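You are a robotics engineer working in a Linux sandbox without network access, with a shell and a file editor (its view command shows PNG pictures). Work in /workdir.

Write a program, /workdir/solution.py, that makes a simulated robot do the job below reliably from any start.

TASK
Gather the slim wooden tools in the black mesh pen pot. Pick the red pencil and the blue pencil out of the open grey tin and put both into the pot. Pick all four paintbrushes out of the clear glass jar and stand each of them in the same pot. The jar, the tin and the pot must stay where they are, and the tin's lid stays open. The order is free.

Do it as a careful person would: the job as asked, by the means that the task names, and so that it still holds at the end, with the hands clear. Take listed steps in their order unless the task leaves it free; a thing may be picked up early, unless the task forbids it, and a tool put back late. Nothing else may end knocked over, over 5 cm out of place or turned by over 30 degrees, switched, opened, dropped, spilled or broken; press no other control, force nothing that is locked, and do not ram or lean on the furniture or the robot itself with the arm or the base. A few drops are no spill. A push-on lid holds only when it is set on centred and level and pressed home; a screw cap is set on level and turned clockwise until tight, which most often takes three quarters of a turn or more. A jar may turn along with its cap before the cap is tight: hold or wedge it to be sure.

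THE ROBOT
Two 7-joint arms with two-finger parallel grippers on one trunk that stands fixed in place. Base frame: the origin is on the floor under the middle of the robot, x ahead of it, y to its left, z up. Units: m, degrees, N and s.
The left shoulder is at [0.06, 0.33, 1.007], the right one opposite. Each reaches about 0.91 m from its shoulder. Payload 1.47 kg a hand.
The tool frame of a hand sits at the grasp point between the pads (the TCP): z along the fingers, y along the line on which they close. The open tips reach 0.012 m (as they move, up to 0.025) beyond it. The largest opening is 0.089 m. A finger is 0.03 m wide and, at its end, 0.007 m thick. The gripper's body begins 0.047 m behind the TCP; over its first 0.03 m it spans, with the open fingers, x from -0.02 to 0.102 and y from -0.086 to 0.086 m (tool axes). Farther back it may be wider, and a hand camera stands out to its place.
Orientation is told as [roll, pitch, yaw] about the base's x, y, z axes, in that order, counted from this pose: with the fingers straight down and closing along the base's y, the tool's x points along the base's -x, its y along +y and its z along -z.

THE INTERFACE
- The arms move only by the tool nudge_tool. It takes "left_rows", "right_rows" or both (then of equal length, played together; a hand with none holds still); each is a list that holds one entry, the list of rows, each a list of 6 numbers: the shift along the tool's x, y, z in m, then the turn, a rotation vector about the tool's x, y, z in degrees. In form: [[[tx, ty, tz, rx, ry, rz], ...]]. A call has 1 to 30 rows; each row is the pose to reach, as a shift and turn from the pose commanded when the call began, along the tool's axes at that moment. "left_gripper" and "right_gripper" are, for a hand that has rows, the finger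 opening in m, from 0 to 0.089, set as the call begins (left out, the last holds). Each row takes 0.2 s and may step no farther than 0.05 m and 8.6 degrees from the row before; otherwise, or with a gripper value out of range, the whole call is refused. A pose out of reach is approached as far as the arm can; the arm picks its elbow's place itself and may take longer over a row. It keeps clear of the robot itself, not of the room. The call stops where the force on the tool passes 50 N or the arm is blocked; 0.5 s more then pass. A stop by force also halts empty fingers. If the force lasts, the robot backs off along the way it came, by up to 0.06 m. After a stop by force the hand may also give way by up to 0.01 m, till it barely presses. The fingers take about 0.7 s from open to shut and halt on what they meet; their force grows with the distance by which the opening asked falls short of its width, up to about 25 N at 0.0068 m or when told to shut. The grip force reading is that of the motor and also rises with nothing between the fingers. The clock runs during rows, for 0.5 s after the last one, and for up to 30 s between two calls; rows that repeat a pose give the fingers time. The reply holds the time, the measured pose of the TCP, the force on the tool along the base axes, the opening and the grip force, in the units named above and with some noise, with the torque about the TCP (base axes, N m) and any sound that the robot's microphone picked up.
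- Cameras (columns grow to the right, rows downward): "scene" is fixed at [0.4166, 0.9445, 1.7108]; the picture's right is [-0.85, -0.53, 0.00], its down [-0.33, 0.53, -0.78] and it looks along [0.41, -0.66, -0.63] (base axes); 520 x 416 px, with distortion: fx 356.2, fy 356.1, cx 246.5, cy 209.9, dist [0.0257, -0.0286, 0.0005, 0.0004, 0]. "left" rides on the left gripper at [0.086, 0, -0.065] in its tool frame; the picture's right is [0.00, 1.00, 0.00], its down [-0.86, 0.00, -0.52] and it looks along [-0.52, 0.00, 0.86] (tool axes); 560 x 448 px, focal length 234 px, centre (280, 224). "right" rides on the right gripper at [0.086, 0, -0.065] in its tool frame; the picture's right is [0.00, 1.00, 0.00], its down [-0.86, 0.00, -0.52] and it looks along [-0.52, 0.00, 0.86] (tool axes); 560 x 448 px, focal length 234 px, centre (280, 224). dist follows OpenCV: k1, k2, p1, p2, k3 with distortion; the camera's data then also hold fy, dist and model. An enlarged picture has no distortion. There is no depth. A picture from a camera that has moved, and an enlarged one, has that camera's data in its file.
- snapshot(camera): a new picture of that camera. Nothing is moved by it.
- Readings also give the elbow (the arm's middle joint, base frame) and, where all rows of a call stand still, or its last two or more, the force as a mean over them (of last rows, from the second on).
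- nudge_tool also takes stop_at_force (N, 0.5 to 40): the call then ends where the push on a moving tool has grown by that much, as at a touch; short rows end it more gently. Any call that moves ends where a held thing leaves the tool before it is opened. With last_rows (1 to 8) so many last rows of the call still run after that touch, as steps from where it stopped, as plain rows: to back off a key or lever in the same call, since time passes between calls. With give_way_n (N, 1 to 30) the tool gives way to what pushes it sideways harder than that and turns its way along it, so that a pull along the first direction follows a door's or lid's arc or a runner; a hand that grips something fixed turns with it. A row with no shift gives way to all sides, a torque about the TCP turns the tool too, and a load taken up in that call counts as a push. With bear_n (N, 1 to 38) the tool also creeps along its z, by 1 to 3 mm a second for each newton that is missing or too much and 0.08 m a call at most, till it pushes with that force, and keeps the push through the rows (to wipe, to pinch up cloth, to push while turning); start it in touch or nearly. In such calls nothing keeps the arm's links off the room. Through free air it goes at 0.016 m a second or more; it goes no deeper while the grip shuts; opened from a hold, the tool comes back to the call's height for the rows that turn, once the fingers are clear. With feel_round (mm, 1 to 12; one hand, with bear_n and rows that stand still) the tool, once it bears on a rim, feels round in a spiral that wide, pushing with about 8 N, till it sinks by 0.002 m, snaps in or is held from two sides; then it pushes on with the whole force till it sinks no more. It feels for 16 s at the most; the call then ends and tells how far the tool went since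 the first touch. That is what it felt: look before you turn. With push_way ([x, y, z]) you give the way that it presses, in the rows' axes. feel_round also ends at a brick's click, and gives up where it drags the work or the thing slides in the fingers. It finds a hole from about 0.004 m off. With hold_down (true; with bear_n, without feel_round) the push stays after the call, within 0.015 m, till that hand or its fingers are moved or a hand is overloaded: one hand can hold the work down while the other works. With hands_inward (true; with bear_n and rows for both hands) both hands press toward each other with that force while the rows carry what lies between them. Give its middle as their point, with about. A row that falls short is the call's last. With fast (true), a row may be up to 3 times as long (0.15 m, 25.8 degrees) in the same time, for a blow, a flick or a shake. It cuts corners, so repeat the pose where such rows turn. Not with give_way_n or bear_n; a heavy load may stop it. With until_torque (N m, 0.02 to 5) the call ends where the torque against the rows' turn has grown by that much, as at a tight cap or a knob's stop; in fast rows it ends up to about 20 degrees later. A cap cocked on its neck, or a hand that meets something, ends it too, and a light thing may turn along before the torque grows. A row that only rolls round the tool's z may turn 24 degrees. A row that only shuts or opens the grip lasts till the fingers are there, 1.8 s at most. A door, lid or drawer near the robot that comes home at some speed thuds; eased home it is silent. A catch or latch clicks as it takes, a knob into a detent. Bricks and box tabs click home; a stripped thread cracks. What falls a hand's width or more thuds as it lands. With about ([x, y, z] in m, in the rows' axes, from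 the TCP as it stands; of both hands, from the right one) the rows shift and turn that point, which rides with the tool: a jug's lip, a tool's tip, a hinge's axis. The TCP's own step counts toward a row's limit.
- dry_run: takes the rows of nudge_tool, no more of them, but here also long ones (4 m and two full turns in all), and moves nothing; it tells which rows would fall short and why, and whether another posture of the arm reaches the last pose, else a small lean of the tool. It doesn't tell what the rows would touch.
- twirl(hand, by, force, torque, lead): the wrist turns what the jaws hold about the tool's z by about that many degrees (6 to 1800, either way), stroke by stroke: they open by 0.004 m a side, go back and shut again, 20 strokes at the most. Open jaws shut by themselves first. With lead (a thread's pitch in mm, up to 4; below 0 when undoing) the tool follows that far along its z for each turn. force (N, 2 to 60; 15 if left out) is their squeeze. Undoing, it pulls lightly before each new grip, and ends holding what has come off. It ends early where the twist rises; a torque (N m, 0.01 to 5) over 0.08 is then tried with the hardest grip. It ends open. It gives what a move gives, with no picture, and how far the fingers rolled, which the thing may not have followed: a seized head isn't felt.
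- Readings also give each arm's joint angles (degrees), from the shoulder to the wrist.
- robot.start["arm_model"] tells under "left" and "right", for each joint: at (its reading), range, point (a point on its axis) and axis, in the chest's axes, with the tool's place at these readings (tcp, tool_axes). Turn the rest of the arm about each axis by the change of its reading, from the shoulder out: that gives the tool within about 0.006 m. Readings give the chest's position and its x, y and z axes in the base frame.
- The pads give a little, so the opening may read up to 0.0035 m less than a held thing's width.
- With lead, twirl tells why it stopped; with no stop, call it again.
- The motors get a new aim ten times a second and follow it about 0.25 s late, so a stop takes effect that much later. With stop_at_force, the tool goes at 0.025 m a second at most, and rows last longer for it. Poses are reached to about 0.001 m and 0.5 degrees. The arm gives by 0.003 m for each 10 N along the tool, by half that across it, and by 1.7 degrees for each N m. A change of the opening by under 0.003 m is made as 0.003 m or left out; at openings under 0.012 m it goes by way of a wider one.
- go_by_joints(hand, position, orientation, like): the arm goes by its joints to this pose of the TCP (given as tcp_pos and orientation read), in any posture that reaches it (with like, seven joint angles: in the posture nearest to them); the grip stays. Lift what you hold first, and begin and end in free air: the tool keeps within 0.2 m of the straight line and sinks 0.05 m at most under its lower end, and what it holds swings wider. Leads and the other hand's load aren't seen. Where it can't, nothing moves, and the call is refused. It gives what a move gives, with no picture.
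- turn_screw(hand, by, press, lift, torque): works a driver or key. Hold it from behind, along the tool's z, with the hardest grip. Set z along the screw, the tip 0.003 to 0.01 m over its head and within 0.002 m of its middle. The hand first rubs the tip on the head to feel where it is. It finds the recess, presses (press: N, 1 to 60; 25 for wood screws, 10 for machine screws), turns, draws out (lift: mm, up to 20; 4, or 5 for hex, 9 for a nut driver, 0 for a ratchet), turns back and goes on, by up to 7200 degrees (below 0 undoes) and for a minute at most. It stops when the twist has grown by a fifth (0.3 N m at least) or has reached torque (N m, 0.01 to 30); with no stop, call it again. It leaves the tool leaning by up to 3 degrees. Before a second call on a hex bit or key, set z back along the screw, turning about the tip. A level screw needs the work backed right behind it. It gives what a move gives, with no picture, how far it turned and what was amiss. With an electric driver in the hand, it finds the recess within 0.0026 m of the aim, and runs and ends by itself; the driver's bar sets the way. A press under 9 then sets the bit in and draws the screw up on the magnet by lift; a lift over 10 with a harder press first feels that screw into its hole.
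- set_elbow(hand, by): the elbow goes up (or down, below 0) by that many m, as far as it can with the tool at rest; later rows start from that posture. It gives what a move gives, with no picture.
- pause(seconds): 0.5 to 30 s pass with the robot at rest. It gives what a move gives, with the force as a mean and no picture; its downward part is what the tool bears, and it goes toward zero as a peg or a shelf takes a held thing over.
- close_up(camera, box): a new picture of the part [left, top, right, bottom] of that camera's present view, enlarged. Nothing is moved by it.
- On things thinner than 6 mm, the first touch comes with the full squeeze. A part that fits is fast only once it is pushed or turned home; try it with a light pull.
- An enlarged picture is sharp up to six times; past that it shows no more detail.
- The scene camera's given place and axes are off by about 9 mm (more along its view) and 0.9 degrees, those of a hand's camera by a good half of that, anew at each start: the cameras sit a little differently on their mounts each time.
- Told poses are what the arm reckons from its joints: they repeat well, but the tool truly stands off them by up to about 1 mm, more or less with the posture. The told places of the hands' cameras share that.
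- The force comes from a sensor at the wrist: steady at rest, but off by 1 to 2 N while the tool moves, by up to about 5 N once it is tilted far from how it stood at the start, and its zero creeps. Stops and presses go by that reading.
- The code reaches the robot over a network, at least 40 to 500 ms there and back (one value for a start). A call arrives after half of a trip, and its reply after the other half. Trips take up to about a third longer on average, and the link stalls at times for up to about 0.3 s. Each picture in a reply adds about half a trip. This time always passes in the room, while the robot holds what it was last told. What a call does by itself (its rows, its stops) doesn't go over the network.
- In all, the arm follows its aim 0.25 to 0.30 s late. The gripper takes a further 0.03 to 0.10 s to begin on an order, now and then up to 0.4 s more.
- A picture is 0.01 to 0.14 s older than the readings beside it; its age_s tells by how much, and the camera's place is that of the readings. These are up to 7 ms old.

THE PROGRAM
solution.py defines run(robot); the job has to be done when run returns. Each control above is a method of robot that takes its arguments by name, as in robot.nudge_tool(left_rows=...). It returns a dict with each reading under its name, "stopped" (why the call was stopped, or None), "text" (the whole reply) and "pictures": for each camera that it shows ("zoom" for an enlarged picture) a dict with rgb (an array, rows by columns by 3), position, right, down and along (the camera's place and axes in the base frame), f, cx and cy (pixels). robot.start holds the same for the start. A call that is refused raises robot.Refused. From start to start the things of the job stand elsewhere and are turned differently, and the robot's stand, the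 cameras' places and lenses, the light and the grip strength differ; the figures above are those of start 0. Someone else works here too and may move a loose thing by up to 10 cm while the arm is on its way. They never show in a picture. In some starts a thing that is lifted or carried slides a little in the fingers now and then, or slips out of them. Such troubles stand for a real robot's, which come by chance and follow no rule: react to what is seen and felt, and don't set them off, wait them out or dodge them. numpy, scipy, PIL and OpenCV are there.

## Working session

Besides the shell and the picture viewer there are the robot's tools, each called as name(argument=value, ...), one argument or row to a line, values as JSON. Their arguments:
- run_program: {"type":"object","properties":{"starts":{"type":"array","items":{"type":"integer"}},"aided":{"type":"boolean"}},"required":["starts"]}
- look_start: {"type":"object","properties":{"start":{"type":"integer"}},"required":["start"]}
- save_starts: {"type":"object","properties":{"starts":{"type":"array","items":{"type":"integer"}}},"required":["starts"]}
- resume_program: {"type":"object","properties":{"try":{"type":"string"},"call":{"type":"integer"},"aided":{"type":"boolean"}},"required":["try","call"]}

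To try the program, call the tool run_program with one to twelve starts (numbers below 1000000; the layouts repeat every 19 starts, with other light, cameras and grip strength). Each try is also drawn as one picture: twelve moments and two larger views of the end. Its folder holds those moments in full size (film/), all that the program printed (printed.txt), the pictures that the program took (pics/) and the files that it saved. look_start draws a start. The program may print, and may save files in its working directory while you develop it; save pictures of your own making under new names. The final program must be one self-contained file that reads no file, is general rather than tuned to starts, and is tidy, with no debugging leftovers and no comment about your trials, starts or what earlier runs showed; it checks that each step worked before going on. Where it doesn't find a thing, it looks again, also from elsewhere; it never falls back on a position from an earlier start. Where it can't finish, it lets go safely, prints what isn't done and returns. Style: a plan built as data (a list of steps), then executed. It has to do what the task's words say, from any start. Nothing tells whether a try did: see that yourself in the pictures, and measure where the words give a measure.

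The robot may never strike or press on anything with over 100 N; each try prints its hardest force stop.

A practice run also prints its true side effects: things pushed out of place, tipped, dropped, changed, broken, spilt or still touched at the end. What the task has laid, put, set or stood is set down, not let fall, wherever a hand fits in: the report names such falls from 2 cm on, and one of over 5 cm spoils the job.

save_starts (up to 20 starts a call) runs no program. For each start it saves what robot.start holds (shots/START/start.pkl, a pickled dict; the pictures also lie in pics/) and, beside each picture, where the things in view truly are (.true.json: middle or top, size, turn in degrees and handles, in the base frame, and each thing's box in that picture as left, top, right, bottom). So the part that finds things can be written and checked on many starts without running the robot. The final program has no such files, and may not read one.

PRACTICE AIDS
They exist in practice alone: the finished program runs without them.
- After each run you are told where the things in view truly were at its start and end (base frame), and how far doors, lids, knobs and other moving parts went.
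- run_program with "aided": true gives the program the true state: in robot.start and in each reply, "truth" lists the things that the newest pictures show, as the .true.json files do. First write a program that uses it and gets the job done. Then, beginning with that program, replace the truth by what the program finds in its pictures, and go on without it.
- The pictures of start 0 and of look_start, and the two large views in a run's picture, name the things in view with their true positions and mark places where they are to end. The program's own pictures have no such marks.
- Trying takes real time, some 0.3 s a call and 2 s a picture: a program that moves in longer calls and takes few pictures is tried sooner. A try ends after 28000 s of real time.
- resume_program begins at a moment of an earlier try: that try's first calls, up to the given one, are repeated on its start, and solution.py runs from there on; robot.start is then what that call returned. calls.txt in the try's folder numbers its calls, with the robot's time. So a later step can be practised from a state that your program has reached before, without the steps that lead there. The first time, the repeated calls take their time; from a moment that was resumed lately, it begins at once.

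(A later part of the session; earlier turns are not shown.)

```bash
cd /workdir; cat src/60_choose.py src/70_job.py
```

```text
# ---------------------------------------------------------------- choosing how to take a tool and how to stand it in the pot

FINGER_THICKNESS = 0.007
PAD_WIDTH, PAD_SHORT = 0.032, 0.001       # the pads end this far short of the tips
WIDE, SHUT, LOOSE = 0.015, 0.008, 0.022   # finger openings: round a tool, on it, and to let it go
EMPTY = 0.002                             # shut fingers that read less than this hold nothing
APPROACH, RETREAT, HOVER = 0.13, 0.09, 0.05


@dataclass(frozen=True, eq=False)
class Reach:
    """A pose for a hand, with the stick as it then is in the room and in the tool frame."""
    hand: Hand
    pose: np.ndarray
    posture: np.ndarray
    stick: Stick
    held: Stick
    cost: float

    def back(self, distance):
        """The pose this far back along the fingers."""
        return shifted(self.pose, -distance * self.pose[:3, 2])

    def corrected(self, held, shift):
        """The same for a stick that lies otherwise in the hand and a place that has shifted."""
        T = shifted(self.pose, shift) @ hold_frame(self.held) @ np.linalg.inv(hold_frame(held))
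        return replace(self, pose=T, stick=held.moved(T), held=held)

    def over_rim(self, height):
        """The pose drawn out along the stick until its foot is this high over the pot's rim."""
        return shifted(self.pose, self.stick.axis / self.stick.axis[2] * (POT_HEIGHT - POT_FLOOR + height))


def hold_frame(held):
    return frame(held.foot, [0, 1, 0], held.axis)


def all_round(stick, held, step):
    """The tool poses, all round the stick's axis, in which it lies in the hand as `held` does."""
    rolls = np.array([pose(0 * UP, turn(UP, roll)) for roll in range(0, 360, step)])
    return frame(stick.foot, across(stick.axis)[0], stick.axis) @ rolls @ np.linalg.inv(hold_frame(held))


def swept(shape, way, distances):
    """The balls of a shape at each of these distances along a way."""
    return np.vstack([shape + np.r_[distance * way, 0] for distance in distances])


def crowding(world, shapes, give):
    """What it costs to take up this room. Vessels are kept clear of; loose tools may yield by `give`."""
    vessels = replace(world, sticks=()).room(shapes, table=False)
    tools = World(sticks=world.sticks).room(shapes, table=False)
    cost = 300 * lack(vessels, 0.008) + 300 * lack(tools, 0.004) + 500 * lack(tools, 0.0)
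    return np.where((vessels > 0.002) & (tools > -give), cost, np.inf)


def pinching(world, poses):
    """What it costs that other things come near the space between the open pads, where they would be gripped too."""
    between = balls(lattice([-0.01, 0.01], [0.0], fingertip(SHUT) - np.array([0.007, 0.02, 0.035])), WIDE / 2)
    costs = np.where(replace(world, sticks=()).room(placed(poses, between), table=False) > 0, 0.0, np.inf)
    if not world.sticks:
        return costs
    others = placed(np.linalg.inv(poses), np.vstack([stick.balls() for stick in world.sticks]))[..., :3]
    gap = box_distance(others - UP * (fingertip(SHUT) - 0.035), [PAD_WIDTH / 2, WIDE / 2, 0.035]).min(1)
    return costs + np.where(gap > 0.0015, 1500 * lack(gap, 0.007), np.inf)


def easiest(hand, world, poses, costs, count):
    """Of the cheapest poses, those that the arm reaches: (cost, index, posture), the best first."""
    facing = poses[:, :3, 2] @ unit((poses[0, :3, 3] - hand.kinematics.shoulder) * [1, 1, 0] - 0.4 * UP)
    chosen = np.argsort(costs - 2 * facing)[:count]
    postures, strain = hand.kinematics.postures(poses[chosen])
    arm = world.room(arm_balls(hand.kinematics, postures)[:, 7:])
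    total = costs[chosen] + strain + np.where(arm > 0.01, 50 * lack(arm, 0.04), np.inf)
    return [(total[i], chosen[i], postures[i]) for i in np.argsort(total) if np.isfinite(total[i])]


def holds(stick, grip, bites):
    """Ways for a stick to lie between the pads, with the tips this far past its axis: (held stick, cost)."""
    for slant, bite, way in itertools.product((-12, 0, 12, 24, 36), bites, (1, -1)):
        sin, cos = np.sin(np.radians(slant)), np.cos(np.radians(slant))
        axis = np.array([way * cos, 0, -sin])
        depth = fingertip(SHUT) - (bite - PAD_WIDTH / 2 * abs(sin)) / cos
        contact = (bite - PAD_SHORT) / max(abs(sin) * cos, 0.01)
        cost = 400 * lack(contact, 0.022) + 250 * lack(bite, 0.012) + 25 * abs(grip - stick.kind.grips[0]) + (way < 0)
        yield replace(stick, foot=depth * UP - grip * axis, axis=axis), cost


def lowest_point(poses):
    """The height of the lowest part of an open hand at each pose."""
    outer = WIDE / 2 + FINGER_THICKNESS
    tips = balls(lattice([-PAD_WIDTH / 2, PAD_WIDTH / 2], [-outer, outer], [fingertip(WIDE)]), 0.0)
    return (placed(poses, np.vstack([tips, hand_balls(WIDE)])) @ [0, 0, 1, -1]).min(1)


def way_out(world, stick):
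    """The shift that takes a stick clear of everything around it."""
    way = stick.axis * np.sign(stick.axis[2]) if world.in_jar(stick) or world.in_pot(stick) else UP
    distances = np.arange(0.05, 0.27, 0.01)
    clear = world.without(stick).room(placed([pose(d * way, np.eye(3)) for d in distances], stick.balls())) > MARGIN
    return way * distances[np.flatnonzero(np.r_[True, ~clear[:-1]])[-1]]


def grasp_poses(world, stick, grip):
    """Poses in which the open fingers are round a stick this far from its foot: (pose, held stick, cost)."""
    spot, open_hand = stick.at(grip), swept(hand_balls(WIDE), -UP, (0, 0.035))
    around, flat = world.without(stick).near(spot, 0.22), world.is_low(spot)
    for held, cost in holds(stick, grip, [stick.kind.radius] if flat else [0.005, 0.007, 0.010, 0.014]):
        poses = all_round(stick, held, 2 if flat else 6)
        height = lowest_point(poses) - world.floor(spot)
        fits = (poses[:, 2, 2] < 0.1) & (height > 0.002)
        if flat:
            fits = (poses[:, 2, 2] < 0) & (np.abs(poses[:, 2, 1]) < 0.16)
            poses[:, 2, 3] -= height
        if fits.any():
            poses = poses[fits]
            costs = (cost + flat * 25 * np.abs(poses[:, 2, 1]) + pinching(around, poses)
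                     + crowding(around, placed(poses, open_hand), -0.002 if flat else 0.004))
            yield from ((T, held, c) for T, c in zip(poses, costs) if np.isfinite(c))


def grasps(hands, world, stick, grips):
    """Ways to take a stick at these distances from its foot, the best first."""
    options = [option for grip in grips for option in grasp_poses(world, stick, grip)]
    if not options:
        return []
    poses, helds, costs = zip(*options)
    found = [Reach(hand, poses[i], posture, stick, helds[i], cost + 3 * lack(hand.side * stick.foot[1], 0.1))
             for hand in hands
             for cost, i, posture in easiest(hand, world, np.array(poses), np.array(costs), 250)]
    return sorted(found, key=lambda reach: reach.cost)


def into_the_open(world, stick):
    """The sideways shift that takes a lying stick to where the hand has more room for it."""
    def gain(way):
        shifts = np.outer(np.arange(0.0, 0.065, 0.002), way)
        spots = balls(stick.middle + shifts, 0.0)[:, None]
        vessels, tools = replace(world, sticks=()), World(sticks=world.without(stick).sticks)
        room = np.minimum(np.minimum(vessels.room(spots, table=False), 3 * tools.room(spots, table=False)), 0.06)
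        return shifts[np.cumprod(np.diff(room) > 0.0005).sum()]
    side = unit(np.cross(stick.axis, UP))
    return max(gain(side), gain(-side), key=length)


def rolling_poses(stick, way):
    """Poses with shut fingertips on a lying stick: (pose, how far it rolls this way under them, cost)."""
    corners = lattice([-PAD_WIDTH / 2, PAD_WIDTH / 2], [-FINGER_THICKNESS, FINGER_THICKNESS], [fingertip(0.0)])
    radius, closings = stick.kind.radius, (way, -way, stick.axis, -stick.axis)
    for lean, aside, closing in itertools.product(range(0, 40, 4), (0.0, -0.2, 0.2, -0.4, 0.4), closings):
        sin, cos = np.sin(np.radians(lean)), np.cos(np.radians(lean))
        T = frame(0 * UP, closing, aside * stick.axis - cos * UP - sin * way)
        tips = carry(T, corners.reshape(4, 3))
        low, rear, span = tips[:, 2].min(), (tips @ way).min(), np.ptp(tips @ way)
        along = tips[tips[:, 2] < low + 0.001].mean(0) @ stick.axis
        for overlap in np.arange(0.002, span - 0.004, 0.0015):
            rise = (radius - sin * (span - overlap)) / cos   # of the tips' lowest edge over the stick's axis
            roll = min(overlap + radius * sin, (rise + radius - 0.001) / max(sin, 0.01))
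            if roll > 0.002:
                shift = stick.middle + (rise - low) * UP - (rear + overlap) * way - along * stick.axis
                yield shifted(T, shift), roll, 0.15 * lean + 6 * abs(aside)


def best_rolling(hands, world, stick):
    """How to roll a lying stick into the open: (reach, stroke), or None. It goes half as far as the hand."""
    shift = into_the_open(world, stick)
    if not world.is_low(stick.middle) or length(shift) < 0.008:
        return None
    way, around = unit(shift), world.without(stick).near(stick.middle, 0.25)
    if around.tin is not None:   # the stick shows better than the wall where the wall cannot be
        around = replace(around, tin=shifted(around.tin, -way * lack(World(tin=around.tin).room(stick.balls(), False), 0)))
    shape = hand_balls(0.0)
    shape[shape[:, 2] > fingertip(0.0) - 0.012, 3] -= 0.002   # the very tips may touch a wall
    poses, rolls, costs = (np.array(column) for column in zip(*rolling_poses(stick, way)))
    strokes = np.outer(2 * np.minimum(rolls, length(shift)), way)
    free = [around.room(placed(poses, shape) + part * balls(strokes, 0.0)[:, None], False) > 0.002 for part in (0.25, 0.5, 0.75, 1)]
    strokes *= np.cumprod(free, 0).mean(0)[:, None]
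    alone = World(sticks=around.sticks).room(placed(poses, hand_balls(0.0)), False) > 0.0015
    costs += crowding(around, placed(poses, swept(shape, -UP, (0, 0.03))), 0.0)
    costs += np.where(alone & free[0], 400 * lack(length(strokes), 0.045), np.inf)
    found = [(Reach(hand, poses[i], posture, stick, None, cost), strokes[i])
             for hand in hands for cost, i, posture in easiest(hand, world, poses, costs, 150)]
    found.sort(key=lambda pair: pair[0].cost)
    return next(((reach, stroke) for reach, stroke in found if reach.hand.can_go(reach, reach.back(APPROACH))), None)


def slots(world, stick):
    """The best places for a stick in the pot, leaning so that it has little left to settle: (stick, cost)."""
    feet = world.pot + UP * (POT_FLOOR + 0.003) + np.vstack([ring(0 * UP, 0.026, 16), ring(0 * UP, 0.013, 8)])
    mouths = world.pot + UP * POT_HEIGHT + ring(0 * UP, 0.025, 24)
    places = [replace(stick, foot=foot, axis=unit(mouth - foot)) for foot in feet for mouth in mouths
              if length((mouth - foot)[:2]) > 0.022]
    shapes = np.array([np.vstack([s.balls(), balls(s.at(np.arange(0.16, 0.36, 0.006)), 0.004)]) for s in places])
    axes = np.array([s.axis for s in places])
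    away = unit(axes[:, :2]) @ unit(world.pot[:2])
    costs = 25 * (axes[:, 2] - axes[:, 2].min()) + 1.5 * (1 - away) + crowding(replace(world, pot=None), shapes, 0.008)
    return [(places[i], costs[i]) for i in np.argsort(costs)[:70] if np.isfinite(costs[i])]


def placings(hand, world, held, places):
    """Ways for a hand to stand the stick that it holds in one of these places, the best first."""
    shape = np.vstack([swept(hand_balls(LOOSE), -UP, (0, 0.035)), swept(hand_balls(SHUT), held.axis, (0.025, 0.05))])
    around = world.near(world.pot + UP * 0.15, 0.22)
    sight = level(watch_azimuth(hand.other, world))
    options = []
    for place, cost in places:
        poses = all_round(place, held, 15)
        poses = poses[(poses[:, 2, 2] < 0.0) & (np.abs(poses[:, :3, 1] @ sight) > 0.45)]
        if len(poses):
            costs = cost + crowding(around, placed(poses, shape), 0.002) + 3 * lack(np.abs(poses[:, :3, 1] @ sight), 0.75)
            options += [(T, place, c) for T, c in zip(poses, costs) if np.isfinite(c)]
    if not options:
        return
    poses, sticks, costs = zip(*options)
    for cost, i, posture in easiest(hand, world, np.array(poses), np.array(costs), 200)[:40]:
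        reach = Reach(hand, poses[i], posture, sticks[i], held, cost)
        if hand.can_go(reach, reach.over_rim(HOVER)) and hand.can_go(reach, reach.back(RETREAT)):
            yield reach


def layings(hand, world):
    """Poses in which a hand lays the stick that it holds on the free table between jar and tin, the best first."""
    way = unit(world.tin[:3, 3] - world.jar)
    spots = [spot + aside * np.cross(way, UP) for spot in line(world.jar, world.tin[:3, 3], 0.04) for aside in (-0.05, 0, 0.05)]
    sticks = [replace(hand.held, foot=spot + 0.006 * UP - axis * hand.held.kind.length / 2, axis=axis)
              for spot in spots for axis in (way, -way)]
    poses = np.vstack([all_round(stick, hand.held, 15) for stick in sticks])
    poses = poses[poses[:, 2, 2] < -0.5]
    poses[:, 2, 3] += lack(lowest_point(poses), world.table + 0.002)
    costs = 200 * lack(world.room(placed(poses, hand.shape()), table=False), 0.04) + 10 * np.abs(poses[:, 2, 1])
    return [poses[i] for _, i, _ in easiest(hand, world, poses, costs, 100)]


def watch_azimuth(hand, world):
    """Which way a hand looks at the pot from its own side of the robot, past the tin's lid."""
    for aside in (65, 55, 45, 35):
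        azimuth = azimuth_of(world.pot) - aside * hand.side
        sight = line(world.pot + UP * POT_HEIGHT, world.pot + UP * 0.36 - 0.34 * level(azimuth), 0.005)
        if tin_distance(sight, world.tin).min() > 0.025:
            break
    return azimuth


def ranked(options, tried):
    """The grasps, the best first; poses like those that were tried in vain cost more."""
    def repeats(grasp):
        return sum(length(step_between(T, grasp.pose) / np.repeat([0.01, 20], 3)) < 1 for T in tried)
    return sorted((replace(g, cost=g.cost + 2 * repeats(g)) for g in options), key=lambda g: g.cost)


def can_lift(world, grasp):
    goals = grasp.back(APPROACH), shifted(grasp.pose, way_out(world, grasp.stick))
    return all(grasp.hand.can_go(grasp, goal) for goal in goals)


def best_grasp(hands, world, sticks, tried):
    """The best way to take one of these sticks that also lets the hand stand it in the pot, or None."""
    places, ends, best = slots(world, sticks[0]), {}, (np.inf, None)
    for grasp in ranked([g for stick in sticks for g in grasps(hands, world, stick, stick.kind.grips)], tried):
        if len(ends) >= 10 and best[1]:
            break
        key = (grasp.hand, *grasp.held.axis.round(2))
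        if key not in ends:
            ends[key] = next((p.cost for p in placings(grasp.hand, world.without(grasp.stick), grasp.held, places)), np.inf)
        if grasp.cost + ends[key] < best[0] and can_lift(world, grasp):
            best = grasp.cost + ends[key], grasp
    return best[1]


def any_grasp(hands, world, sticks, tried):
    """The best way to take one of these sticks anywhere along its length, or None."""
< truncated lines 272-372 >
...:
        base, pictures = self.look_into(hand, "pot", pot_score, 0.10)
        self.world = replace(self.world.without(*self.world.potted), pot=base)
        found = find_sticks(self.unexplained(pictures), column(base, 0.11, 0.03, 0.22), sorts(PENCIL, BRUSH))
        log("sticks", "pot", found)
        self.world = self.world.plus(*filter(self.world.in_pot, found))

    def look_at_jar(self):
        base, pictures = self.look_into(self.nearer_hand(self.world.jar), "jar", jar_score, 0.08)
        self.world = replace(self.world.without(*filter(self.world.in_jar, self.world.sticks)), jar=base)
        found = find_sticks(self.unexplained(pictures), column(base, 0.065, 0.02, 0.24), sorts(BRUSH))
        log("sticks", "jar", found)
        self.world = self.world.plus(*filter(self.world.in_jar, found))

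    def look_at_tin(self):
        world, centre = self.world, self.world.tin[:3, 3]
        pictures = self.look(self.nearer_hand(centre), centre, outline(centre, 0.15, 0.06), 66, (65, -65))
        tin, clarity = refine_tin(pictures, world.tin, 0.009)
        log("vessel", refine_tin, tin[:3, 3], clarity)
        if clarity < TIN_CLEAR_ENOUGH:
            raise self.not_there("tin")
        self.world = replace(world.without(*filter(world.in_tin, world.sticks)), tin=tin)
        floor = plan_grid(world.floor(centre) + PENCIL.radius, 0.001, around(centre, 0.11)).reshape(-1, 3)
        found = find_sticks(self.unexplained(pictures), floor, sorts(PENCIL), UP)
        log("sticks", "tin", found)
        self.world = self.world.plus(*[s for s in found if self.world.in_tin(s) and s.score > LIES_FLAT])

    def look_around(self, points, wanted):
        """Looks for loose tools that lie or lean anywhere among these points."""
        base = np.r_[points.mean(0)[:2], self.world.table]
        pictures = self.look(self.nearer_hand(base), base, points, 62, (60, 0, -60))
        space = column(base, length((points - base)[:, :2]).max(), 0.004, 0.14, 0.0025)
        found = find_sticks(self.unexplained(pictures), space, wanted)
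        log("sticks", "around", found)
        return [s for s in found if not self.world.in_pot(s) and min(s.foot[2], s.top[2]) > self.world.table - 0.015]

    def search(self, kind, colours, place):
        """Looks for a stray tool around a place: from afar for any painted shaft, then from close by for the tool."""
        shafts = [(PENCIL, colour) for colour in dict.fromkeys(colours)]
        for shaft in self.look_around(ring(np.r_[place[:2], self.world.table], 0.24, 8), shafts):
            for stick in self.look_around(shaft.at(np.array([-0.07, 0.24])), [(kind, shaft.colour)]):
                self.world = self.world.plus(stick)
                return

    def survey(self):
        """Finds the table and the three vessels, and what is in the jar and the pot."""
        pictures, elsewhere = [], 0.03 * (self.setbacks % 3)
        for hand in self.hands:
            self.park(hand.other)
            for x, y, heading, tilt, spin in SURVEY:
                spot = [x - elsewhere, (y + elsewhere) * hand.side, 1.16 + elsewhere]
                hand.travel(self.world, pointing(spot, heading * hand.side, tilt, spin * hand.side))
                pictures.append(hand.picture())
        table = calibrate(self.hands, pictures)
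        for hand in self.hands:
            hand.cast = colour_cast([p for p in pictures if p.hand is hand], table)
        pot, pot_clarity = find_vessel(pictures, pot_score, table, BENCH, 0.005)
        jar, jar_clarity = find_bunch(pictures, table)
        tin, tin_clarity = find_tin(pictures, table)
        log("survey", table, pot, pot_clarity, jar, jar_clarity, tin, tin_clarity)
        if pot_clarity < 0.1 or jar_clarity < 0.03 or tin_clarity < 0.25:
            raise Trouble("the pot, the jar and the tin are not all seen")
        self.world, self.surveyed = World(table, pot, jar, tin), True
        self.look_at_jar()
        self.look_at_pot(self.nearer_hand(pot))

    # ---- taking a tool

    def aim_at(self, grasp):
        """Makes sure by the hand's own picture that the stick has not been moved; returns the grasp, corrected."""
        world, hand, stick, sideways = self.world, grasp.hand, grasp.stick, grasp.pose[:3, 1]
        pictures = [behind_tin(hand.picture(stick.at(line(0, stick.kind.length, 0.05))), world.tin)]
        seen = align_stick(pictures, stick, 0.002, np.cross(sideways, stick.axis))
        grip = (grasp.pose[:3, 3] - stick.foot) @ stick.axis
        off = (seen.at(grip) - stick.at(grip)) @ sideways
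        log("aim", seen, off, 0)
        if seen.score > 0.3 and abs(off) < 0.005:
            return replace(grasp, pose=shifted(grasp.pose, off * sideways))
        if world.in_jar(stick):   # seen from its end a brush shows poorly, but the jar's rim then shows well
            base, clarity = find_vessel(pictures, jar_score, world.table, around(world.jar, 0.03), 0.002)
            log("vessel", jar_score, base, clarity)
            if clarity > RIM_CLEAR_ENOUGH and length(base - world.jar) < 0.006:
                return grasp
        raise Trouble(f"the {stick.name} has been moved")

    def roll(self, stick):
        """Rolls a lying stick away from what hems it in, if there is a way; tells whether there was."""
        rolling = best_rolling(self.hands, self.world, stick)
        if rolling is None:
            return False
        reach, stroke = rolling
        log("raking", reach)
        hand = reach.hand
        self.park(hand.other)
        hand.travel(self.world, reach.back(APPROACH))
        hand.way_back = hand.aim
        hand.set_opening(0.0)
        hand.go_straight(reach.back(0.006), 0.01, stop_at_force=6)
        log("stroke", mm(stroke))
        if hand.touch(reach.back(-0.004)):
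            down = (-UP @ hand.aim[:3, :3]).tolist()
            hand.play(straight([hand.aim, shifted(hand.aim, stroke)], 0.001), bear_n=2.0, push_way=down)
            hand.aim = hand.pose
        hand.way_back = shifted(hand.aim, -APPROACH * hand.aim[:3, 2])
        hand.back_out()
        return True

    def make_room(self, sticks, urgent):
        """Moves one of these sticks to where it is easier to take, if there is a way; tells whether there was."""
        if any(self.roll(stick) for stick in sticks):
            return True
        grasp = any_grasp(self.hands, self.world, sticks, self.tried) if urgent else None
        if grasp:
            self.take(grasp)
            self.lay_down(grasp.hand)
        return grasp is not None

    def take(self, grasp):
        """Grips a stick and draws it clear."""
        log("grasp", grasp)
        hand, stick, lift = grasp.hand, grasp.stick, way_out(self.world, grasp.stick)
        self.tried.append(grasp.pose)
        self.post(hand.other)
        self.bring(hand, grasp.back(APPROACH), grasp.pose, shifted(grasp.pose, lift))
        self.aim_at(grasp)
        hand.way_back = hand.aim
        hand.go_straight(grasp.back(0.05), opening=WIDE)
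        grasp = self.aim_at(grasp)
        if lowest_point(grasp.pose[None])[0] < self.world.floor(grasp.pose[:3, 3]) + 0.001:
            hand.go_straight(grasp.back(0.005), 0.01, stop_at_force=6)
            hand.touch(grasp.back(-0.005))
            hand.play([shifted(hand.aim, -0.0005 * UP)] * 2)
        else:
            hand.go_straight(grasp.pose, 0.01, stop_at_force=6)
        hand.set_opening(0.0)
        if not 1.1 * stick.kind.radius < hand.opening < 2.6 * stick.kind.radius:
            if hand.opening > EMPTY:
                hand.set_opening(max(WIDE, hand.opening + 0.006))
            raise Trouble(f"the fingers did not close on the {stick.name} alone")
        hand.held, self.world, self.failed_placings = grasp.held, self.world.without(stick), 0
        hand.way_back = shifted(hand.aim, lift)
        hand.go_straight(hand.way_back, 0.015)
        hand.way_back = None

    # ---- standing it in the pot

    def check_load(self, hand, slide):
        """Measures where the pot stands and how the held stick lies in the fingers."""
        world, load = self.world, hand.held.moved(hand.pose)
        points = np.vstack([outline(world.pot, 0.07, POT_HEIGHT), ring(load.top, 0.03, 4), ring(load.foot, 0.05, 4)])
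        pictures = [behind_tin(eye.picture(points), world.tin) for eye in (hand.other, hand)]
        base, clarity = find_vessel(pictures, pot_score, world.table, around(world.pot, 0.11), 0.003)
        held = fit_in_hand(pictures[:1], hand, slide)
        log("load", hand, held, base, clarity)
        if clarity < RIM_CLEAR_ENOUGH / 2 or held.score < CLEAR_ENOUGH:
            raise Trouble("the pot and the held tool are not both seen")
        self.world, hand.held = world.with_pot_at(base), held

    def place(self, hand):
        """Lowers the held stick into the pot until it stands there, and lets go."""
        places = slots(self.world, hand.held)[6 * self.failed_placings:]
        planned = next(placings(hand, self.world, hand.held, places), None)
        if planned is None:
            raise Trouble(f"there is no way to stand the {hand.held.name} in the pot")
        log("placing", planned)
        pot = self.world.pot
        self.bring(hand, planned.over_rim(HOVER), planned.pose, planned.back(RETREAT))
        self.post(hand.other)
        hand.way_back = hand.aim
        for slide, lower_to in ((0.05, lambda reach: reach.over_rim(0.012)), (0.015, lambda reach: reach.pose)):
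            self.check_load(hand, slide)
            if length(self.world.pot - pot) > 0.012 or length(hand.held.foot - planned.held.foot) > 0.025:
                raise Trouble("the pot or the held tool has moved")
            goal = lower_to(planned.corrected(hand.held, self.world.pot - pot))
            hand.play(straight([hand.aim, goal], 0.01) + [goal], stop_at_force=4)
            if hand.opening < EMPTY:
                raise Trouble(f"the {hand.held.name} slipped out")
        self.check_load(hand, 0.0)
        stick = hand.held.moved(hand.pose)
        if not self.world.in_pot(stick) or stick.foot[2] > self.world.table + POT_FLOOR + 0.018:
            raise Trouble(f"the {stick.name} did not go down into the pot")
        before = len(self.world.potted)
        self.let_go(hand)
        self.look_at_pot(hand)
        if len(self.world.potted) > before:
            self.lost.pop(0)

    def lose(self, hand):
        """Notes where a stick left a hand."""
        self.lost, hand.held = [hand.held.moved(hand.pose)] + self.lost, None

    def let_go(self, hand):
        """Opens the fingers and draws them straight back."""
        self.lose(hand)
        hand.way_back = shifted(hand.aim, -RETREAT * hand.aim[:3, 2])
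        hand.set_opening(LOOSE)
        hand.back_out()

    def lay_down(self, hand):
        """Lays the held stick on the table, from where it can be taken anew."""
        self.park(hand.other)
        for goal in layings(hand, self.world)[:5]:
            above = shifted(goal, 0.05 * UP)
            if hand.try_travel(self.world, above):
                hand.play(straight([above, goal], 0.005), stop_at_force=4)
                self.let_go(hand)
                return
        raise Trouble(f"there is no place to lay the {hand.held.name} down")

    # ---- the steps

    def take_stock(self, kind):
        """Finds anew the tools of the kind that are not in the pot."""
        strays = list(filter(self.world.astray, self.world.outside(kind)))
        self.world, self.lost = self.world.without(*strays), strays + self.lost
        self.look_at_tin() if kind is PENCIL else self.look_at_jar()
        for stick in self.lost[:3]:
            if stick.kind is kind and self.world.missing(kind):
                self.search(kind, [stick.colour], stick.middle)
        if self.world.missing(kind) and not self.world.outside(kind):
            home = self.world.tin[:3, 3] if kind is PENCIL else self.world.jar
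            self.search(kind, kind.colours, home + ELSEWHERE[self.setbacks % len(ELSEWHERE)] * [1, np.sign(home[1]), 1])
        if not self.world.missing(kind):
            self.lost = [stick for stick in self.lost if stick.kind is not kind]

    def fetch(self, sticks):
        """Takes the handiest of these sticks; returns the hand."""
        if not sticks:
            raise Trouble("it is not seen")
        grasp = best_grasp(self.hands, self.world, sticks, self.tried)
        if (grasp is None or grasp.cost > AWKWARD) and self.make_room(sticks, grasp is None) or grasp is None:
            raise Trouble(f"there is no room to take the {sticks[0].name}")
        self.take(grasp)
        return grasp.hand

    def gathered(self, kind, count):
        potted = sum(s.kind is kind for s in self.world.potted)
        return potted >= count and len(self.world.outside(kind)) <= kind.count - count

    def gather(self, kind, count):
        """Sees to it that this many tools of the kind stand in the pot."""
        hand = next((hand for hand in self.hands if hand.held), None)
        if hand and (self.failed_placings >= 3 or not self.surveyed):
            self.lay_down(hand)
            hand = None
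        if not self.surveyed:
            self.survey()
        elif self.setbacks:
            self.look_at_pot(hand.other if hand else self.nearer_hand(self.world.pot))
        if not hand:
            self.take_stock(kind)
        if hand or not self.gathered(kind, count):
            self.place(hand or self.fetch(self.world.outside(kind)))
        if not self.gathered(kind, count):
            raise Trouble("it is not seen standing in the pot")

    def recover(self):
        """After a setback, brings the hands out into free air; a tool that is still held stays held."""
        self.setbacks += 1
        for hand in self.hands:
            if hand.held and hand.opening < EMPTY:
                self.lose(hand)
            self.failed_placings += bool(hand.held)
            hand.back_out()

    def withdraw(self):
        """Leaves both hands empty and clear of the things."""
        for hand in self.hands:
            if hand.held:
                self.lay_down(hand)
        for hand in self.hands[::(-1) ** self.setbacks]:
            self.park(hand)


PLAN = [
    ("find the pot, the jar and the tin", Job.survey, ()),
    *[(f"put pencil {n} of 2 into the pot", Job.gather, (PENCIL, n)) for n in (1, 2)],
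    *[(f"stand paintbrush {n} of 4 in the pot", Job.gather, (BRUSH, n)) for n in (1, 2, 3, 4)],
    ("take the hands away", Job.withdraw, ()),
]


def run(robot):
    job = Job(robot)
    for title, action, arguments in PLAN:
        log("step", title, job)
        job.setbacks, job.tried = 0, []
        while job.setbacks < TRIES:
            try:
                action(job, *arguments)
                break
            except (Trouble, robot.Refused) as trouble:
                log("TROUBLE", trouble)
                reason = str(trouble)
                job.recover()
        else:
            print(f"Not done: {title}: {reason}")
```

```bash
cd /workdir; tail -n 8 src/60_choose.py; sed -n 1,102p src/70_job.py; cat dev/build.sh dev/xbuild.sh dev/x_slip.py dev/ed.py; cat dev/t_st.py
```

```text
            best = grasp.cost + ends[key], grasp
    return best[1]


def any_grasp(hands, world, sticks, tried):
    """The best way to take one of these sticks anywhere along its length, or None."""
    options = [g for s in sticks for g in grasps(hands, world, s, line(0.02, s.kind.paint[1], 0.02))]
    return next((grasp for grasp in ranked(options, tried) if can_lift(world, grasp)), None)
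# ---------------------------------------------------------------- the job

HIGHEST_TABLE = 0.82
SURVEY = [(0.52, 0.20, 0, 0, 150), (0.60, 0.16, 0, 0, 90), (0.62, 0.24, 0, 25, 0),   # x, y, heading, tilt, spin
          (0.58, 0.20, 0, 0, -90), (0.50, 0.27, -80, 40, 0)]
RIM_CLEAR_ENOUGH, TIN_CLEAR_ENOUGH = 0.2, 0.5
LIES_FLAT = 0.6   # a pencil that fits the tin's floor worse than this leans on something
ELSEWHERE = np.array([[0.03, 0.0, 0], [0.03, -0.24, 0], [0.22, -0.10, 0], [0.03, -0.52, 0], [0.22, -0.38, 0], [0.08, 0.22, 0]])
AWKWARD = 10   # the cost of a grasp from which on more room is made for it first
TRIES = 16


def outline(base, radius, height):
    return np.vstack([ring(base, radius / 2, 8), ring(base + UP * height, radius, 8)])


def sorts(*kinds):
    return [(kind, colour) for kind in kinds for colour in kind.colours]


class Job:
    """The robot's two hands and what it knows of the table."""

    def __init__(self, robot):
        self.hands = left, right = Hand(robot, "left"), Hand(robot, "right")
        left.other, right.other = right, left
        self.world = World(table=HIGHEST_TABLE)
        self.surveyed = False
        self.lost = []        # tools that are not accounted for, where they last were
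        self.setbacks = 0     # in the present step
        self.tried = []       # the grasp poses of the present step
        self.failed_placings = 0   # with the present grip

    # ---- looking

    def nearer_hand(self, point):
        return min(self.hands, key=lambda hand: length(hand.kinematics.shoulder - point))

    def park(self, hand):
        goal = pointing([0.42, 0.45 * hand.side, 1.17], -60 * hand.side, 15)
        if length(goal[:3, 3] - hand.pose[:3, 3]) > 0.01:
            hand.travel(self.world, goal)

    def bring(self, hand, goal, *onward):
        """Takes a hand to the goal, and the other one away if it is in the way there or of the poses after it."""
        poses = [goal, *onward]
        crowded = hand.room_from_other(poses, hand.kinematics.postures(poses)[0]).min() < MARGIN
        if crowded or not hand.try_travel(self.world, goal):
            self.park(hand.other)
            hand.travel(self.world, goal)

    def post(self, hand):
        """Has a hand watch the pot from the side, out of the other hand's way."""
        target = self.world.pot + UP * 0.15
        azimuth, sight = watch_azimuth(hand, self.world), target - hand.camera[:3, 3]
        if hand.held or hand.faces(target) and 0.36 < length(sight) < 0.5 and angle_between(sight * [1, 1, 0], level(azimuth)) < 18:
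            return
        if not hand.other.held:
            self.park(hand.other)
        if not hand.go_and_see(self.world, target, azimuth, 32, 0.40):
            raise Trouble(f"the {hand.name} hand finds no place to watch the pot from")

    def look(self, hand, target, points, elevation, sides):
        """Enlarged pictures of the points from several sides, and from other sides after each setback."""
        self.post(hand.other)
        bearing, pictures = azimuth_of(target - hand.kinematics.shoulder) + (0, 20, -20)[self.setbacks % 3], []
        for side in sides:
            if hand.go_and_see(self.world, target, bearing - side * hand.side, elevation, 0.32):
                pictures.append(hand.picture(points))
        if len(pictures) < 2:
            raise Trouble(f"the {hand.name} hand finds no places to look from")
        return pictures + ([hand.other.picture(points)] if hand.other.faces(target) else [])

    def unexplained(self, pictures):
        """The pictures less what the tin hides and what the known tools account for."""
        log("looked", pictures)
        for stick in self.world.sticks:
            pictures = [p.apart_from(stick) for p in pictures]
        return [behind_tin(p, self.world.tin) for p in pictures]

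    def not_there(self, name):
        self.surveyed = False
        return Trouble(f"the {name} is not where it was")

    def look_into(self, hand, name, score, radius):
        """Finds the pot or the jar anew: its base, and the pictures of it."""
        base = getattr(self.world, name)
        for _ in range(2):
            pictures = self.look(hand, base + UP * 0.14, outline(base, radius, TALLEST - 0.02), 45, (60, 15, -30))
            found, clarity = find_vessel(pictures, score, self.world.table, around(base, 0.11), 0.003)
            log("vessel", score, found, clarity)
            if clarity < RIM_CLEAR_ENOUGH:
                raise self.not_there(name)
            base, moved = found, length(found - base)
            if moved < 0.035:
                break
        return base, pictures

    def look_at_pot(self, hand):
        base, pictures = self.look_into(hand, "pot", pot_score, 0.10)
        self.world = replace(self.world.without(*self.world.potted), pot=base)
        found = find_sticks(self.unexplained(pictures), column(base, 0.11, 0.03, 0.22), sorts(PENCIL, BRUSH))
#!/bin/bash
# dev build (with logging) or "final" build
cd /workdir
join(){ for f in "$@"; do cat $f; printf '\n\n'; done; }
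if [ "$1" = final ]; then
  join src/*.py | grep -vE '^\s*log\(' | python3 -c "
import sys,re
s=sys.stdin.read(); s=re.sub(r'\n{4,}','\n\n\n',s); print(s.rstrip())" > solution.py
else
  join src/00_head.py dev/devlog.py $(ls src/*.py | tail -n +2) dev/devtail.py > solution.py
fi
python3 -m py_compile solution.py && wc -l solution.py
#!/bin/bash
cd /workdir; dev/build.sh; python3 - "$1" <<'P'
import sys
s=open('/workdir/solution.py').read()
s=s.replace("def run(robot):\n    try: _run",open(sys.argv[1]).read()+"def run(robot):\n    try: _run")
open('/workdir/solution.py','w').write(s)
P
python3 -m py_compile solution.py
_play=Hand.play; SL={'n':0,'rng':None}
def play(self,path,opening=None,**o):
    if SL['rng'] is None: SL['rng']=np.random.default_rng(int(time.time()*1000)%100000+int(abs(self.robot.start['left_tcp_pos'][0])*1e4))
    r=SL['rng']
    if self.held and opening is None and len(path)>3 and SL['n']<4 and r.random()<0.02*min(len(path),14):
        SL['n']+=1; k=r.integers(2,len(path))
        st=_play(self,path[:k],**o)
        if st: return st
        note('FORCED SLIP',sdesc(self.held.moved(self.pose)))
        _play(self,[self.aim]*5,0.03); _play(self,[self.aim]*5,0.0); return 'slipped'
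    return _play(self,path,opening,**o)
Hand.play=play
def sub(f,a,b):
    f='/workdir/src/'+f if not f.startswith('dev') else '/workdir/'+f
    s=open(f).read(); assert s.count(a)==1,(f,s.count(a),a); open(f,'w').write(s.replace(a,b))
exec(open('/workdir/dev/rl.py').read())
exec(open('/workdir/dev/t_g.py').read().split("if __name__")[0].split('\n',1)[1])
import time
def world_at(d,k=-1):
    r=Run(d); e=[e for e in r.events if e['what']=='around' and e['found']][k]
    s=st(e['found'][0]); return World(r.table,e['pot'],e['jar'],e['tin'],tuple(st(x) for x in e['known'])+(s,)),s
if __name__=='__main__':
  hands=mkhands(0)
  for d,k in (('runs/022_start38',-1),('runs/022_start41',3),('runs/022_start40',-1)):
    w,s=world_at(d,k); print(d,sdesc(s),'pot',mm(w.pot),'jar',mm(w.jar),'tin',mm(w.tin[:3,3]))
    for grip in line(0.02,s.kind.paint[1],0.02):
        o=list(grasp_poses(w,s,grip)); g=grasps(hands,w,s,[grip])
        print('  grip',mm(grip),mm(s.at(grip)),'poses',len(o),'reached',len(g),'lift',sum(can_lift(w,x) for x in g), desc(g[0]) if g else '', mm(way_out(w,s)))
    print('  roll',mm(into_the_open(w,s)))
```

```bash
cd /workdir; cat src/40_picture.py src/50_find.py
```

```text
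# ---------------------------------------------------------------- pictures

def camera_pose(data):
    return frame(data["position"], data["down"], data["along"])


def smooth(image, sigma):
    return cv2.GaussianBlur(image, (0, 0), sigma)


class Picture:
    """A hand camera's picture, which knows where the robot itself is in the way."""

    def __init__(self, data, hand, distance):
        self.rgb, self.hand, self.range = data["rgb"], hand, distance
        self.told = camera_pose(data)
        self.f, self.centre = data["f"], np.array([data["cx"], data["cy"]]) - 0.5
        self.taken = np.zeros(self.rgb.shape[:2], np.uint8)
        self.robot = np.vstack([placed([hand.pose], hand_balls(hand.opening))[0],
                                placed([hand.other.pose], hand_balls(hand.other.opening))[0],
                                arm_balls(hand.other.kinematics, hand.other.posture[None])[0]])
        log("picture", self)

    @property
    def camera(self):
        return self.told @ self.hand.mount_error

    def project(self, points):
        """Pixels of the points, and their distances along the view."""
        camera = self.camera
        seen = (points - camera[:3, 3]) @ camera[:3, :3]
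        depth = np.maximum(seen[..., 2], 1e-3)
        return self.f * seen[..., :2] / depth[..., None] + self.centre, depth

    def rays(self, pixels):
        """Lines of sight in the camera's own axes, scaled to unit depth."""
        flat = (pixels - self.centre) / self.f
        return np.concatenate([flat, np.ones_like(flat[..., :1])], -1)

    def coarse_rays(self):
        height, width = self.rgb.shape[:2]
        return self.rays(np.stack(np.meshgrid(np.arange(0, width, 4), np.arange(0, height, 4)), -1) + 1.5)

    @cached_property
    def free_depth(self):
        """How far each coarse pixel sees before it meets the robot."""
        sight = unit(self.coarse_rays())
        depth = np.full(sight.shape[:2], 9.0)
        for centre, radius in zip(carry(np.linalg.inv(self.camera), self.robot[:, :3]), self.robot[:, 3] + 0.002):
            far = length(centre)
            if far > radius + 0.012:
                covered = sight @ centre > np.sqrt(far ** 2 - radius ** 2)
                depth[covered] = np.minimum(depth[covered], (far - radius / 2) * sight[covered, 2])
        return depth

    def shows(self, points):
        """Which of the points are inside the picture, and neither behind the robot nor explained."""
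        pixels, depth = self.project(points)
        size = np.array(self.rgb.shape[1::-1])
        inside = ((pixels > 1) & (pixels < size - 2)).all(-1) & (depth > 0.03)
        u, v = np.moveaxis(np.clip(pixels + 0.5, 0, size - 1).astype(int), -1, 0)
        return inside & (depth < self.free_depth[v // 4, u // 4]) & (self.taken[v, u] == 0)

    def apart_from(self, stick):
        """The same picture with the pixels of a known stick set aside."""
        maps, rest, cover = self.maps, copy.copy(self), np.zeros_like(self.taken)
        along = line(0.0, stick.kind.length, 0.001)
        pixels, depth = self.project(stick.at(along))
        radii = (np.interp(along, *stick.kind.profile) + 0.001) * self.f / np.maximum(depth, 0.03) + 0.5
        for pixel, radius in zip(np.clip(pixels, -999, 9999).round().astype(int), radii.round().astype(int)):
            cv2.circle(cover, pixel.tolist(), int(radius), 1, -1)
        rest.taken, rest.maps = self.taken | cover, {**maps, stick.colour: maps[stick.colour] * (1 - cover)}
        return rest

    def sample(self, image, points):
        return pick(image, self.project(points)[0])

    @cached_property
    def logs(self):
        """Logarithms of the linear colours."""
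        return smooth(2.2 * np.log((self.rgb.astype(np.float32) + 8) / 263), 0.7)

    def thin(self, feature, low, high):
        """From 0 to 1, how far a feature stands out in lines no wider than a tool."""
        size = 2 * int(0.010 * self.f / self.range) + 3
        disc = cv2.getStructuringElement(cv2.MORPH_ELLIPSE, (size, size))
        return ramp(cv2.morphologyEx(feature, cv2.MORPH_TOPHAT, disc), low, high)

    @cached_property
    def maps(self):
        """From 0 to 1, how much each pixel looks like each material."""
        red, green, blue = np.moveaxis(self.logs - self.hand.cast, 2, 0)
        maps = {"red": self.thin(np.maximum(np.minimum(red - 2 * green + blue, red - green), 0), 0.2, 0.8),
                "blue": self.thin(np.maximum(np.minimum(blue - green, blue - red + 0.6), -0.1), 0.18, 0.5),
                "dark": self.thin(-red, 0.4, 1.4),
                "bristle": self.thin(np.maximum(2 * green - red - blue, 0), 0.15, 0.6),
                "grey": 1 - ramp(np.abs(red - green) + np.abs(green - blue), 0.5, 1.0)}
        painted = cv2.dilate(np.maximum(maps["red"], maps["blue"]), np.ones((3, 3)))
        maps["black"] = maps["dark"] * (1 - painted) * (1 - ramp(red - blue, 0.9, 1.5))
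        return maps


def ramp(values, low, high):
    return np.clip((values - low) / (high - low), 0, 1)


def pick(image, pixels):
    """The image's values between its pixels."""
    flat = np.clip(pixels, -9, 9999).reshape(-1, 2).astype(np.float32)
    rows = np.resize(flat, (len(flat) // 1000 + 1, 1000, 2))
    values = cv2.remap(image, rows, None, cv2.INTER_LINEAR, borderMode=cv2.BORDER_REPLICATE)
    return values.reshape((-1,) + image.shape[2:])[:len(flat)].reshape(pixels.shape[:-1] + image.shape[2:])


# ---------------------------------------------------------------- the table and the cameras' true mounts

BENCH = (0.40, 1.10), (-0.60, 0.60)
WOOD_TINT = 0.8


def plan_grid(height, cell, area=BENCH):
    return lattice(np.arange(*area[0], cell), np.arange(*area[1], cell), [height])[:, :, 0]


def grain_from_above(picture, grid, fine, coarse):
    """The pattern on a level grid as this picture shows it, and where it shows it well."""
    grey = picture.sample(picture.logs.mean(2), grid)
    valid = picture.shows(grid) & (length(grid - picture.camera[:3, 3]) < 0.75)
    return smooth(grey, fine) - smooth(grey, coarse), valid


def rough_table_height(pictures):
    """The height at which the pictures agree best about the table's pattern."""
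    def agreement(height):
        views = [grain_from_above(p, plan_grid(height, 0.005), 1.5, 6) for p in pictures]
        signs = np.array([np.tanh(grain / 0.05) * valid for grain, valid in views])
        return (signs.sum(0) ** 2 - (signs ** 2).sum(0)).sum() / (signs ** 2).sum()
    return max(np.arange(0.66, 0.96, 0.01), key=agreement)


def peak_offset(a, b, c):
    return 0.5 * (a - c) / min(a - 2 * b + c, -1e-9)


def table_matches(pictures, height, reach):
    """Pairs of rays to the same spot of the table: (picture, ray, picture, ray)."""
    cell, half = 0.0015, 16
    grid = plan_grid(height, cell)
    views = [grain_from_above(p, grid, 0.8, 7) for p in pictures]
    span = half + int(reach / cell)
    inner = [ndimage.minimum_filter(valid, 2 * half + 9) for _, valid in views]
    spots = list(itertools.product(range(span, grid.shape[0] - span, 30), range(span, grid.shape[1] - span, 30)))
    matches = []
    for (a, b), (i, j) in itertools.product(itertools.combinations(range(len(pictures)), 2), spots):
        if not (inner[a][i, j] and inner[b][i, j]):
            continue
        patch = views[a][0][i - half:i + half + 1, j - half:j + half + 1]
        fit = cv2.matchTemplate(views[b][0][i - span:i + span + 1, j - span:j + span + 1], patch, cv2.TM_CCOEFF_NORMED)
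        u, v = np.unravel_index(fit.argmax(), fit.shape)
        if fit[u, v] < 0.75 or min(u, v) < 2 or max(u, v) > len(fit) - 3:
            continue
        around = fit[u - 2:u + 3, v - 2:v + 3].copy()
        around[1:4, 1:4] = 0
        if around.max() > fit[u, v] - 0.03:
            continue
        shift = np.array([u + peak_offset(*fit[u - 1:u + 2, v]), v + peak_offset(*fit[u, v - 1:v + 2])]) - span + half
        there = grid[i, j] + np.r_[shift * cell, 0]
        matches.append((a, pictures[a].rays(pictures[a].project(grid[i, j])[0]),
                        b, pictures[b].rays(pictures[b].project(there)[0])))
    return matches


def calibrate(hands, pictures):
    """Corrects the cameras' mounts until all pictures agree about the table; returns its height."""
    spread = np.tile([0.004, 0.004, 0.008] + [0.5] * 3, len(hands))
    guess = np.r_[np.zeros(len(spread)), rough_table_height(pictures)]

    def adopt(values):
        for hand, error in zip(hands, (values[:-1] * spread).reshape(-1, 6)):
            hand.mount_error = stepped(np.eye(4), error)

    def misfit(values):
        adopt(values)
        cameras = np.array([p.camera for p in pictures])
        spots = []
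        for index, rays in ((first, first_rays), (second, second_rays)):
            origin, sight = cameras[index, :3, 3], np.einsum("nij,nj->ni", cameras[index, :3, :3], rays)
            spots.append(origin + sight * ((values[-1] - origin[:, 2]) / sight[:, 2])[:, None])
        return np.r_[(spots[0] - spots[1])[:, :2].ravel() / 0.001, values[:-1]]

    for reach, tolerances in ((0.030, (8, 2)), (0.009, (1,))):
        matches = table_matches(pictures, guess[-1], reach)
        if len(matches) < 60:
            raise Trouble("the table's pattern is not recognised")
        first, first_rays, second, second_rays = (np.array(column) for column in zip(*matches))
        for tolerance in tolerances:
            guess = optimize.least_squares(misfit, guess, loss="cauchy", f_scale=tolerance, x_scale="jac").x
        adopt(guess)
    log("calibration", guess, misfit(guess), spread)
    return guess[-1]


def colour_cast(pictures, table):
    """The tint of a camera, from how the table's wood looks in its pictures."""
    grid = plan_grid(table, 0.01, ((0.55, 0.85), (-0.45, 0.45)))
    red, green, blue = np.vstack([p.sample(p.logs, grid)[p.shows(grid)] for p in pictures]).T
    return np.float32([np.median(red - green) - WOOD_TINT, 0, WOOD_TINT - np.median(green - blue)])
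# ---------------------------------------------------------------- finding the pot, the jar and the tin

def climb(score, start, steps, halvings=4):
    """The parameters near the start that score best; score takes many sets at once."""
    best, steps = np.array(start, float), np.array(steps, float)
    moves = np.array(list(itertools.product((0, -1, 1), repeat=len(best))))
    for _ in range(6 * halvings):
        values = score(best + moves * steps)
        i = values.argmax()
        best = best + moves[i] * steps
        if i == 0:
            steps, halvings = steps / 2, halvings - 1
            if halvings == 0:
                break
    return best, values[i]


def average(pictures, points, measure, least=1.0):
    """Mean of a measure over sets of points in all the pictures that show them.

    A set that is shown less than `least` times over counts as nothing for the rest."""
    shown = np.array([p.shows(points) for p in pictures])
    total = (np.array([measure(p) for p in pictures]) * shown).sum((0, -1))
    return total / np.maximum(shown.sum((0, -1)), least * points.shape[-2])


def rim_score(pictures, bases, radius, height, margin):
    """How well a dark ring shows at the top of a vessel standing on each base."""
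    inner, rim, outer = (bases[:, None] + ring(UP * height, r, 32) for r in radius + np.array([-margin, 0, margin]))

    def ridge(p):
        dark = p.maps["dark"]
        return p.sample(dark, rim) - (p.sample(dark, inner) + p.sample(dark, outer)) / 2
    return average(pictures, rim, ridge)


def pot_score(pictures, bases):
    bottom = bases[:, None] + np.vstack([ring(UP * POT_FLOOR, r, 8) for r in (0.015, 0.032)])
    plain = average(pictures, bottom, lambda p: p.sample(p.maps["grey"], bottom))
    return rim_score(pictures, bases, POT_RADIUS - 0.0005, POT_HEIGHT - 0.005, 0.007) * (0.4 + 0.6 * plain)


def jar_score(pictures, bases):
    return rim_score(pictures, bases, JAR_RADIUS - 0.0015, JAR_HEIGHT - 0.001, 0.005)


def around(centre, reach):
    return (centre[0] - reach, centre[0] + reach), (centre[1] - reach, centre[1] + reach)


def find_vessel(pictures, score, table, area, cell):
    """The base of the round vessel that scores best in the area, and its score."""
    bases = plan_grid(table, cell, area).reshape(-1, 3)
    values = np.concatenate([score(pictures, part) for part in np.array_split(bases, len(bases) // 4000 + 1)])
    lift = np.array([[1.0, 0, 0], [0, 1.0, 0]])
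    base, value = climb(lambda xy: score(pictures, xy @ lift + UP * table), bases[values.argmax(), :2], [cell / 2] * 2, 3)
    return np.r_[base, table], value


def find_bunch(pictures, table):
    """Roughly where coloured handles stand at the height of the jar's upper half, and how clearly."""
    layers = []
    for height in np.arange(0.07, 0.16, 0.01):
        points = plan_grid(table + height, 0.004)[:, :, None]
        layers.append(sum(average(pictures, points, lambda p: p.sample(p.maps[colour], points), 3) ** 2
                          for colour in ("red", "blue")))
    votes = ndimage.gaussian_filter(np.mean(layers, 0), 3)
    return plan_grid(table, 0.004)[np.unravel_index(votes.argmax(), votes.shape)], votes.max()


def tin_poses(values, table):
    poses = np.tile(np.eye(4), (len(values), 1, 1))
    poses[:, :3, :3] = Rotation.from_euler("z", values[:, 2:], degrees=True).as_matrix()
    poses[:, :2, 3], poses[:, 2, 3] = values[:, :2], table
    return poses


def rectangle(depth, width):
    return lattice([-depth / 2, depth / 2], [-width / 2, width / 2], [0.0]).reshape(4, 3)[[0, 1, 3, 2, 0]]


def tin_edges():
    """Points on the rim and on the lid's outline, and the edges' directions there."""
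    rim = rectangle(TIN_DEPTH, TIN_WIDTH)
    lid = carry(lid_pose(np.eye(4)), rectangle(LID_DEPTH, LID_WIDTH)[:, ::-1])
    pairs = [pair for outline in (rim + UP * TIN_HEIGHT, lid) for pair in zip(outline, outline[1:])]
    return (np.vstack([np.linspace(a, b, 12)[1:-1] for a, b in pairs]),
            np.vstack([np.tile(unit(b - a), (10, 1)) for a, b in pairs]))


def sideways(picture, points, directions):
    """Pixels of points on lines, and the picture's step for one metre across those lines."""
    pixels, depth = picture.project(points)
    run = picture.project(points + 0.005 * directions)[0] - pixels
    return pixels, unit(run[..., ::-1] * [1, -1] + 1e-9) * (picture.f / depth)[..., None]


def tin_edge_score(pictures, poses, blur):
    points, directions = tin_edges()
    points, directions = placed(poses, balls(points, 0))[..., :3], directions @ poses[:, :3, :3].transpose(0, 2, 1)

    def contrast(p):
        pixels, step = sideways(p, points, directions)
        left, middle, right = (pick(p.logs, pixels + k * blur * step) for k in (-1, 0, 1))
        return np.tanh(length(left - middle)) + np.tanh(length(right - middle)) + np.tanh(length(left - right))
    return average(pictures, points, contrast) / 3


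def tin_bulk_score(pictures, poses):
    """Grey on the tin's rim and lid, and no grey around its open sides."""
    edges = tin_edges()[0]
    rim, lid = edges[:40:3], edges[40::3]
    body = np.vstack([part + 0.15 * (part.mean(0) - part) for part in (rim, lid)])
    beside = np.vstack([edges[:20:2], edges[30:40:2]]) * [1.4, 1.3, 1]
    body, beside = (placed(poses, balls(points, 0))[..., :3] for points in (body, beside))
    return (average(pictures, body, lambda p: p.sample(p.maps["grey"], body))
            - 0.5 * average(pictures, beside, lambda p: p.sample(p.maps["grey"], beside)))


def refine_tin(pictures, tin, reach):
    """The tin's pose near the given one that fits its edges best, and its score."""
    table, values = tin[2, 3], np.r_[tin[:2, 3], azimuth_of(tin[:3, 0])]
    near = values + lattice(*[np.linspace(-r, r, 7) for r in (reach, reach, 400 * reach)]).reshape(-1, 3)
    values = near[tin_edge_score(pictures, tin_poses(near, table), reach / 3).argmax()]
    for blur in (0.003, 0.0015):
        values, score = climb(lambda v: tin_edge_score(pictures, tin_poses(v, table), blur), values, [blur, blur, 1], 3)
    return tin_poses(values[None], table)[0], score


def find_tin(pictures, table):
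    """The tin's pose anywhere on the bench, and its score."""
    spots = plan_grid(table + TIN_HEIGHT, 0.02).reshape(-1, 1, 3)
    patches = spots + ring(0 * UP, 0.04, 8)
    spots = spots[average(pictures, patches, lambda p: p.sample(p.maps["grey"], patches), 2) > 0.75, 0, :2]
    if not len(spots):
        return None, 0.0
    values = np.array([[*spot, yaw] for spot in spots for yaw in range(-180, 180, 15)])
    bulk = np.concatenate([tin_bulk_score(pictures, tin_poses(part, table))
                           for part in np.array_split(values, len(values) // 3000 + 1)])
    found = []
    for start in values[np.argsort(-bulk)[:3]]:
        rough, _ = climb(lambda v: tin_bulk_score(pictures, tin_poses(v, table)), start, [0.01, 0.01, 8], 2)
        tin, score = refine_tin(pictures, tin_poses(rough[None], table)[0], 0.015)
        found.append((tin, score * tin_bulk_score(pictures, tin[None])[0]))
    return max(found, key=lambda pair: pair[1])


def behind_tin(picture, tin):
    """The same picture, knowing what the tin's walls and lid hide."""
    walls = [(tin @ frame(middle + UP * TIN_HEIGHT / 2, UP, middle), [half, TIN_HEIGHT / 2])
             for middle, half in itertools.chain(*[[(np.array([k * TIN_DEPTH / 2, 0, 0]), TIN_WIDTH / 2),
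                                                    (np.array([0, k * TIN_WIDTH / 2, 0]), TIN_DEPTH / 2)] for k in (-1, 1)])]
    lid = lid_pose(tin) @ frame([LID_THICKNESS, 0, 0], UP, [1, 0, 0]), [LID_WIDTH / 2, LID_DEPTH / 2]
    rest, rays = copy.copy(picture), picture.coarse_rays()
    rest.free_depth = picture.free_depth
    for plate, half in walls + [lid]:
        T = np.linalg.inv(plate) @ picture.camera
        sight = rays @ T[:3, :3].T
        depth = -T[2, 3] / (sight[..., 2] + 1e-12)
        hit = (depth > 0) & (np.abs(T[:2, 3] + depth[..., None] * sight[..., :2]) < half).all(-1)
        rest.free_depth = np.where(hit, np.minimum(rest.free_depth, depth + 0.003), rest.free_depth)
    return rest
```

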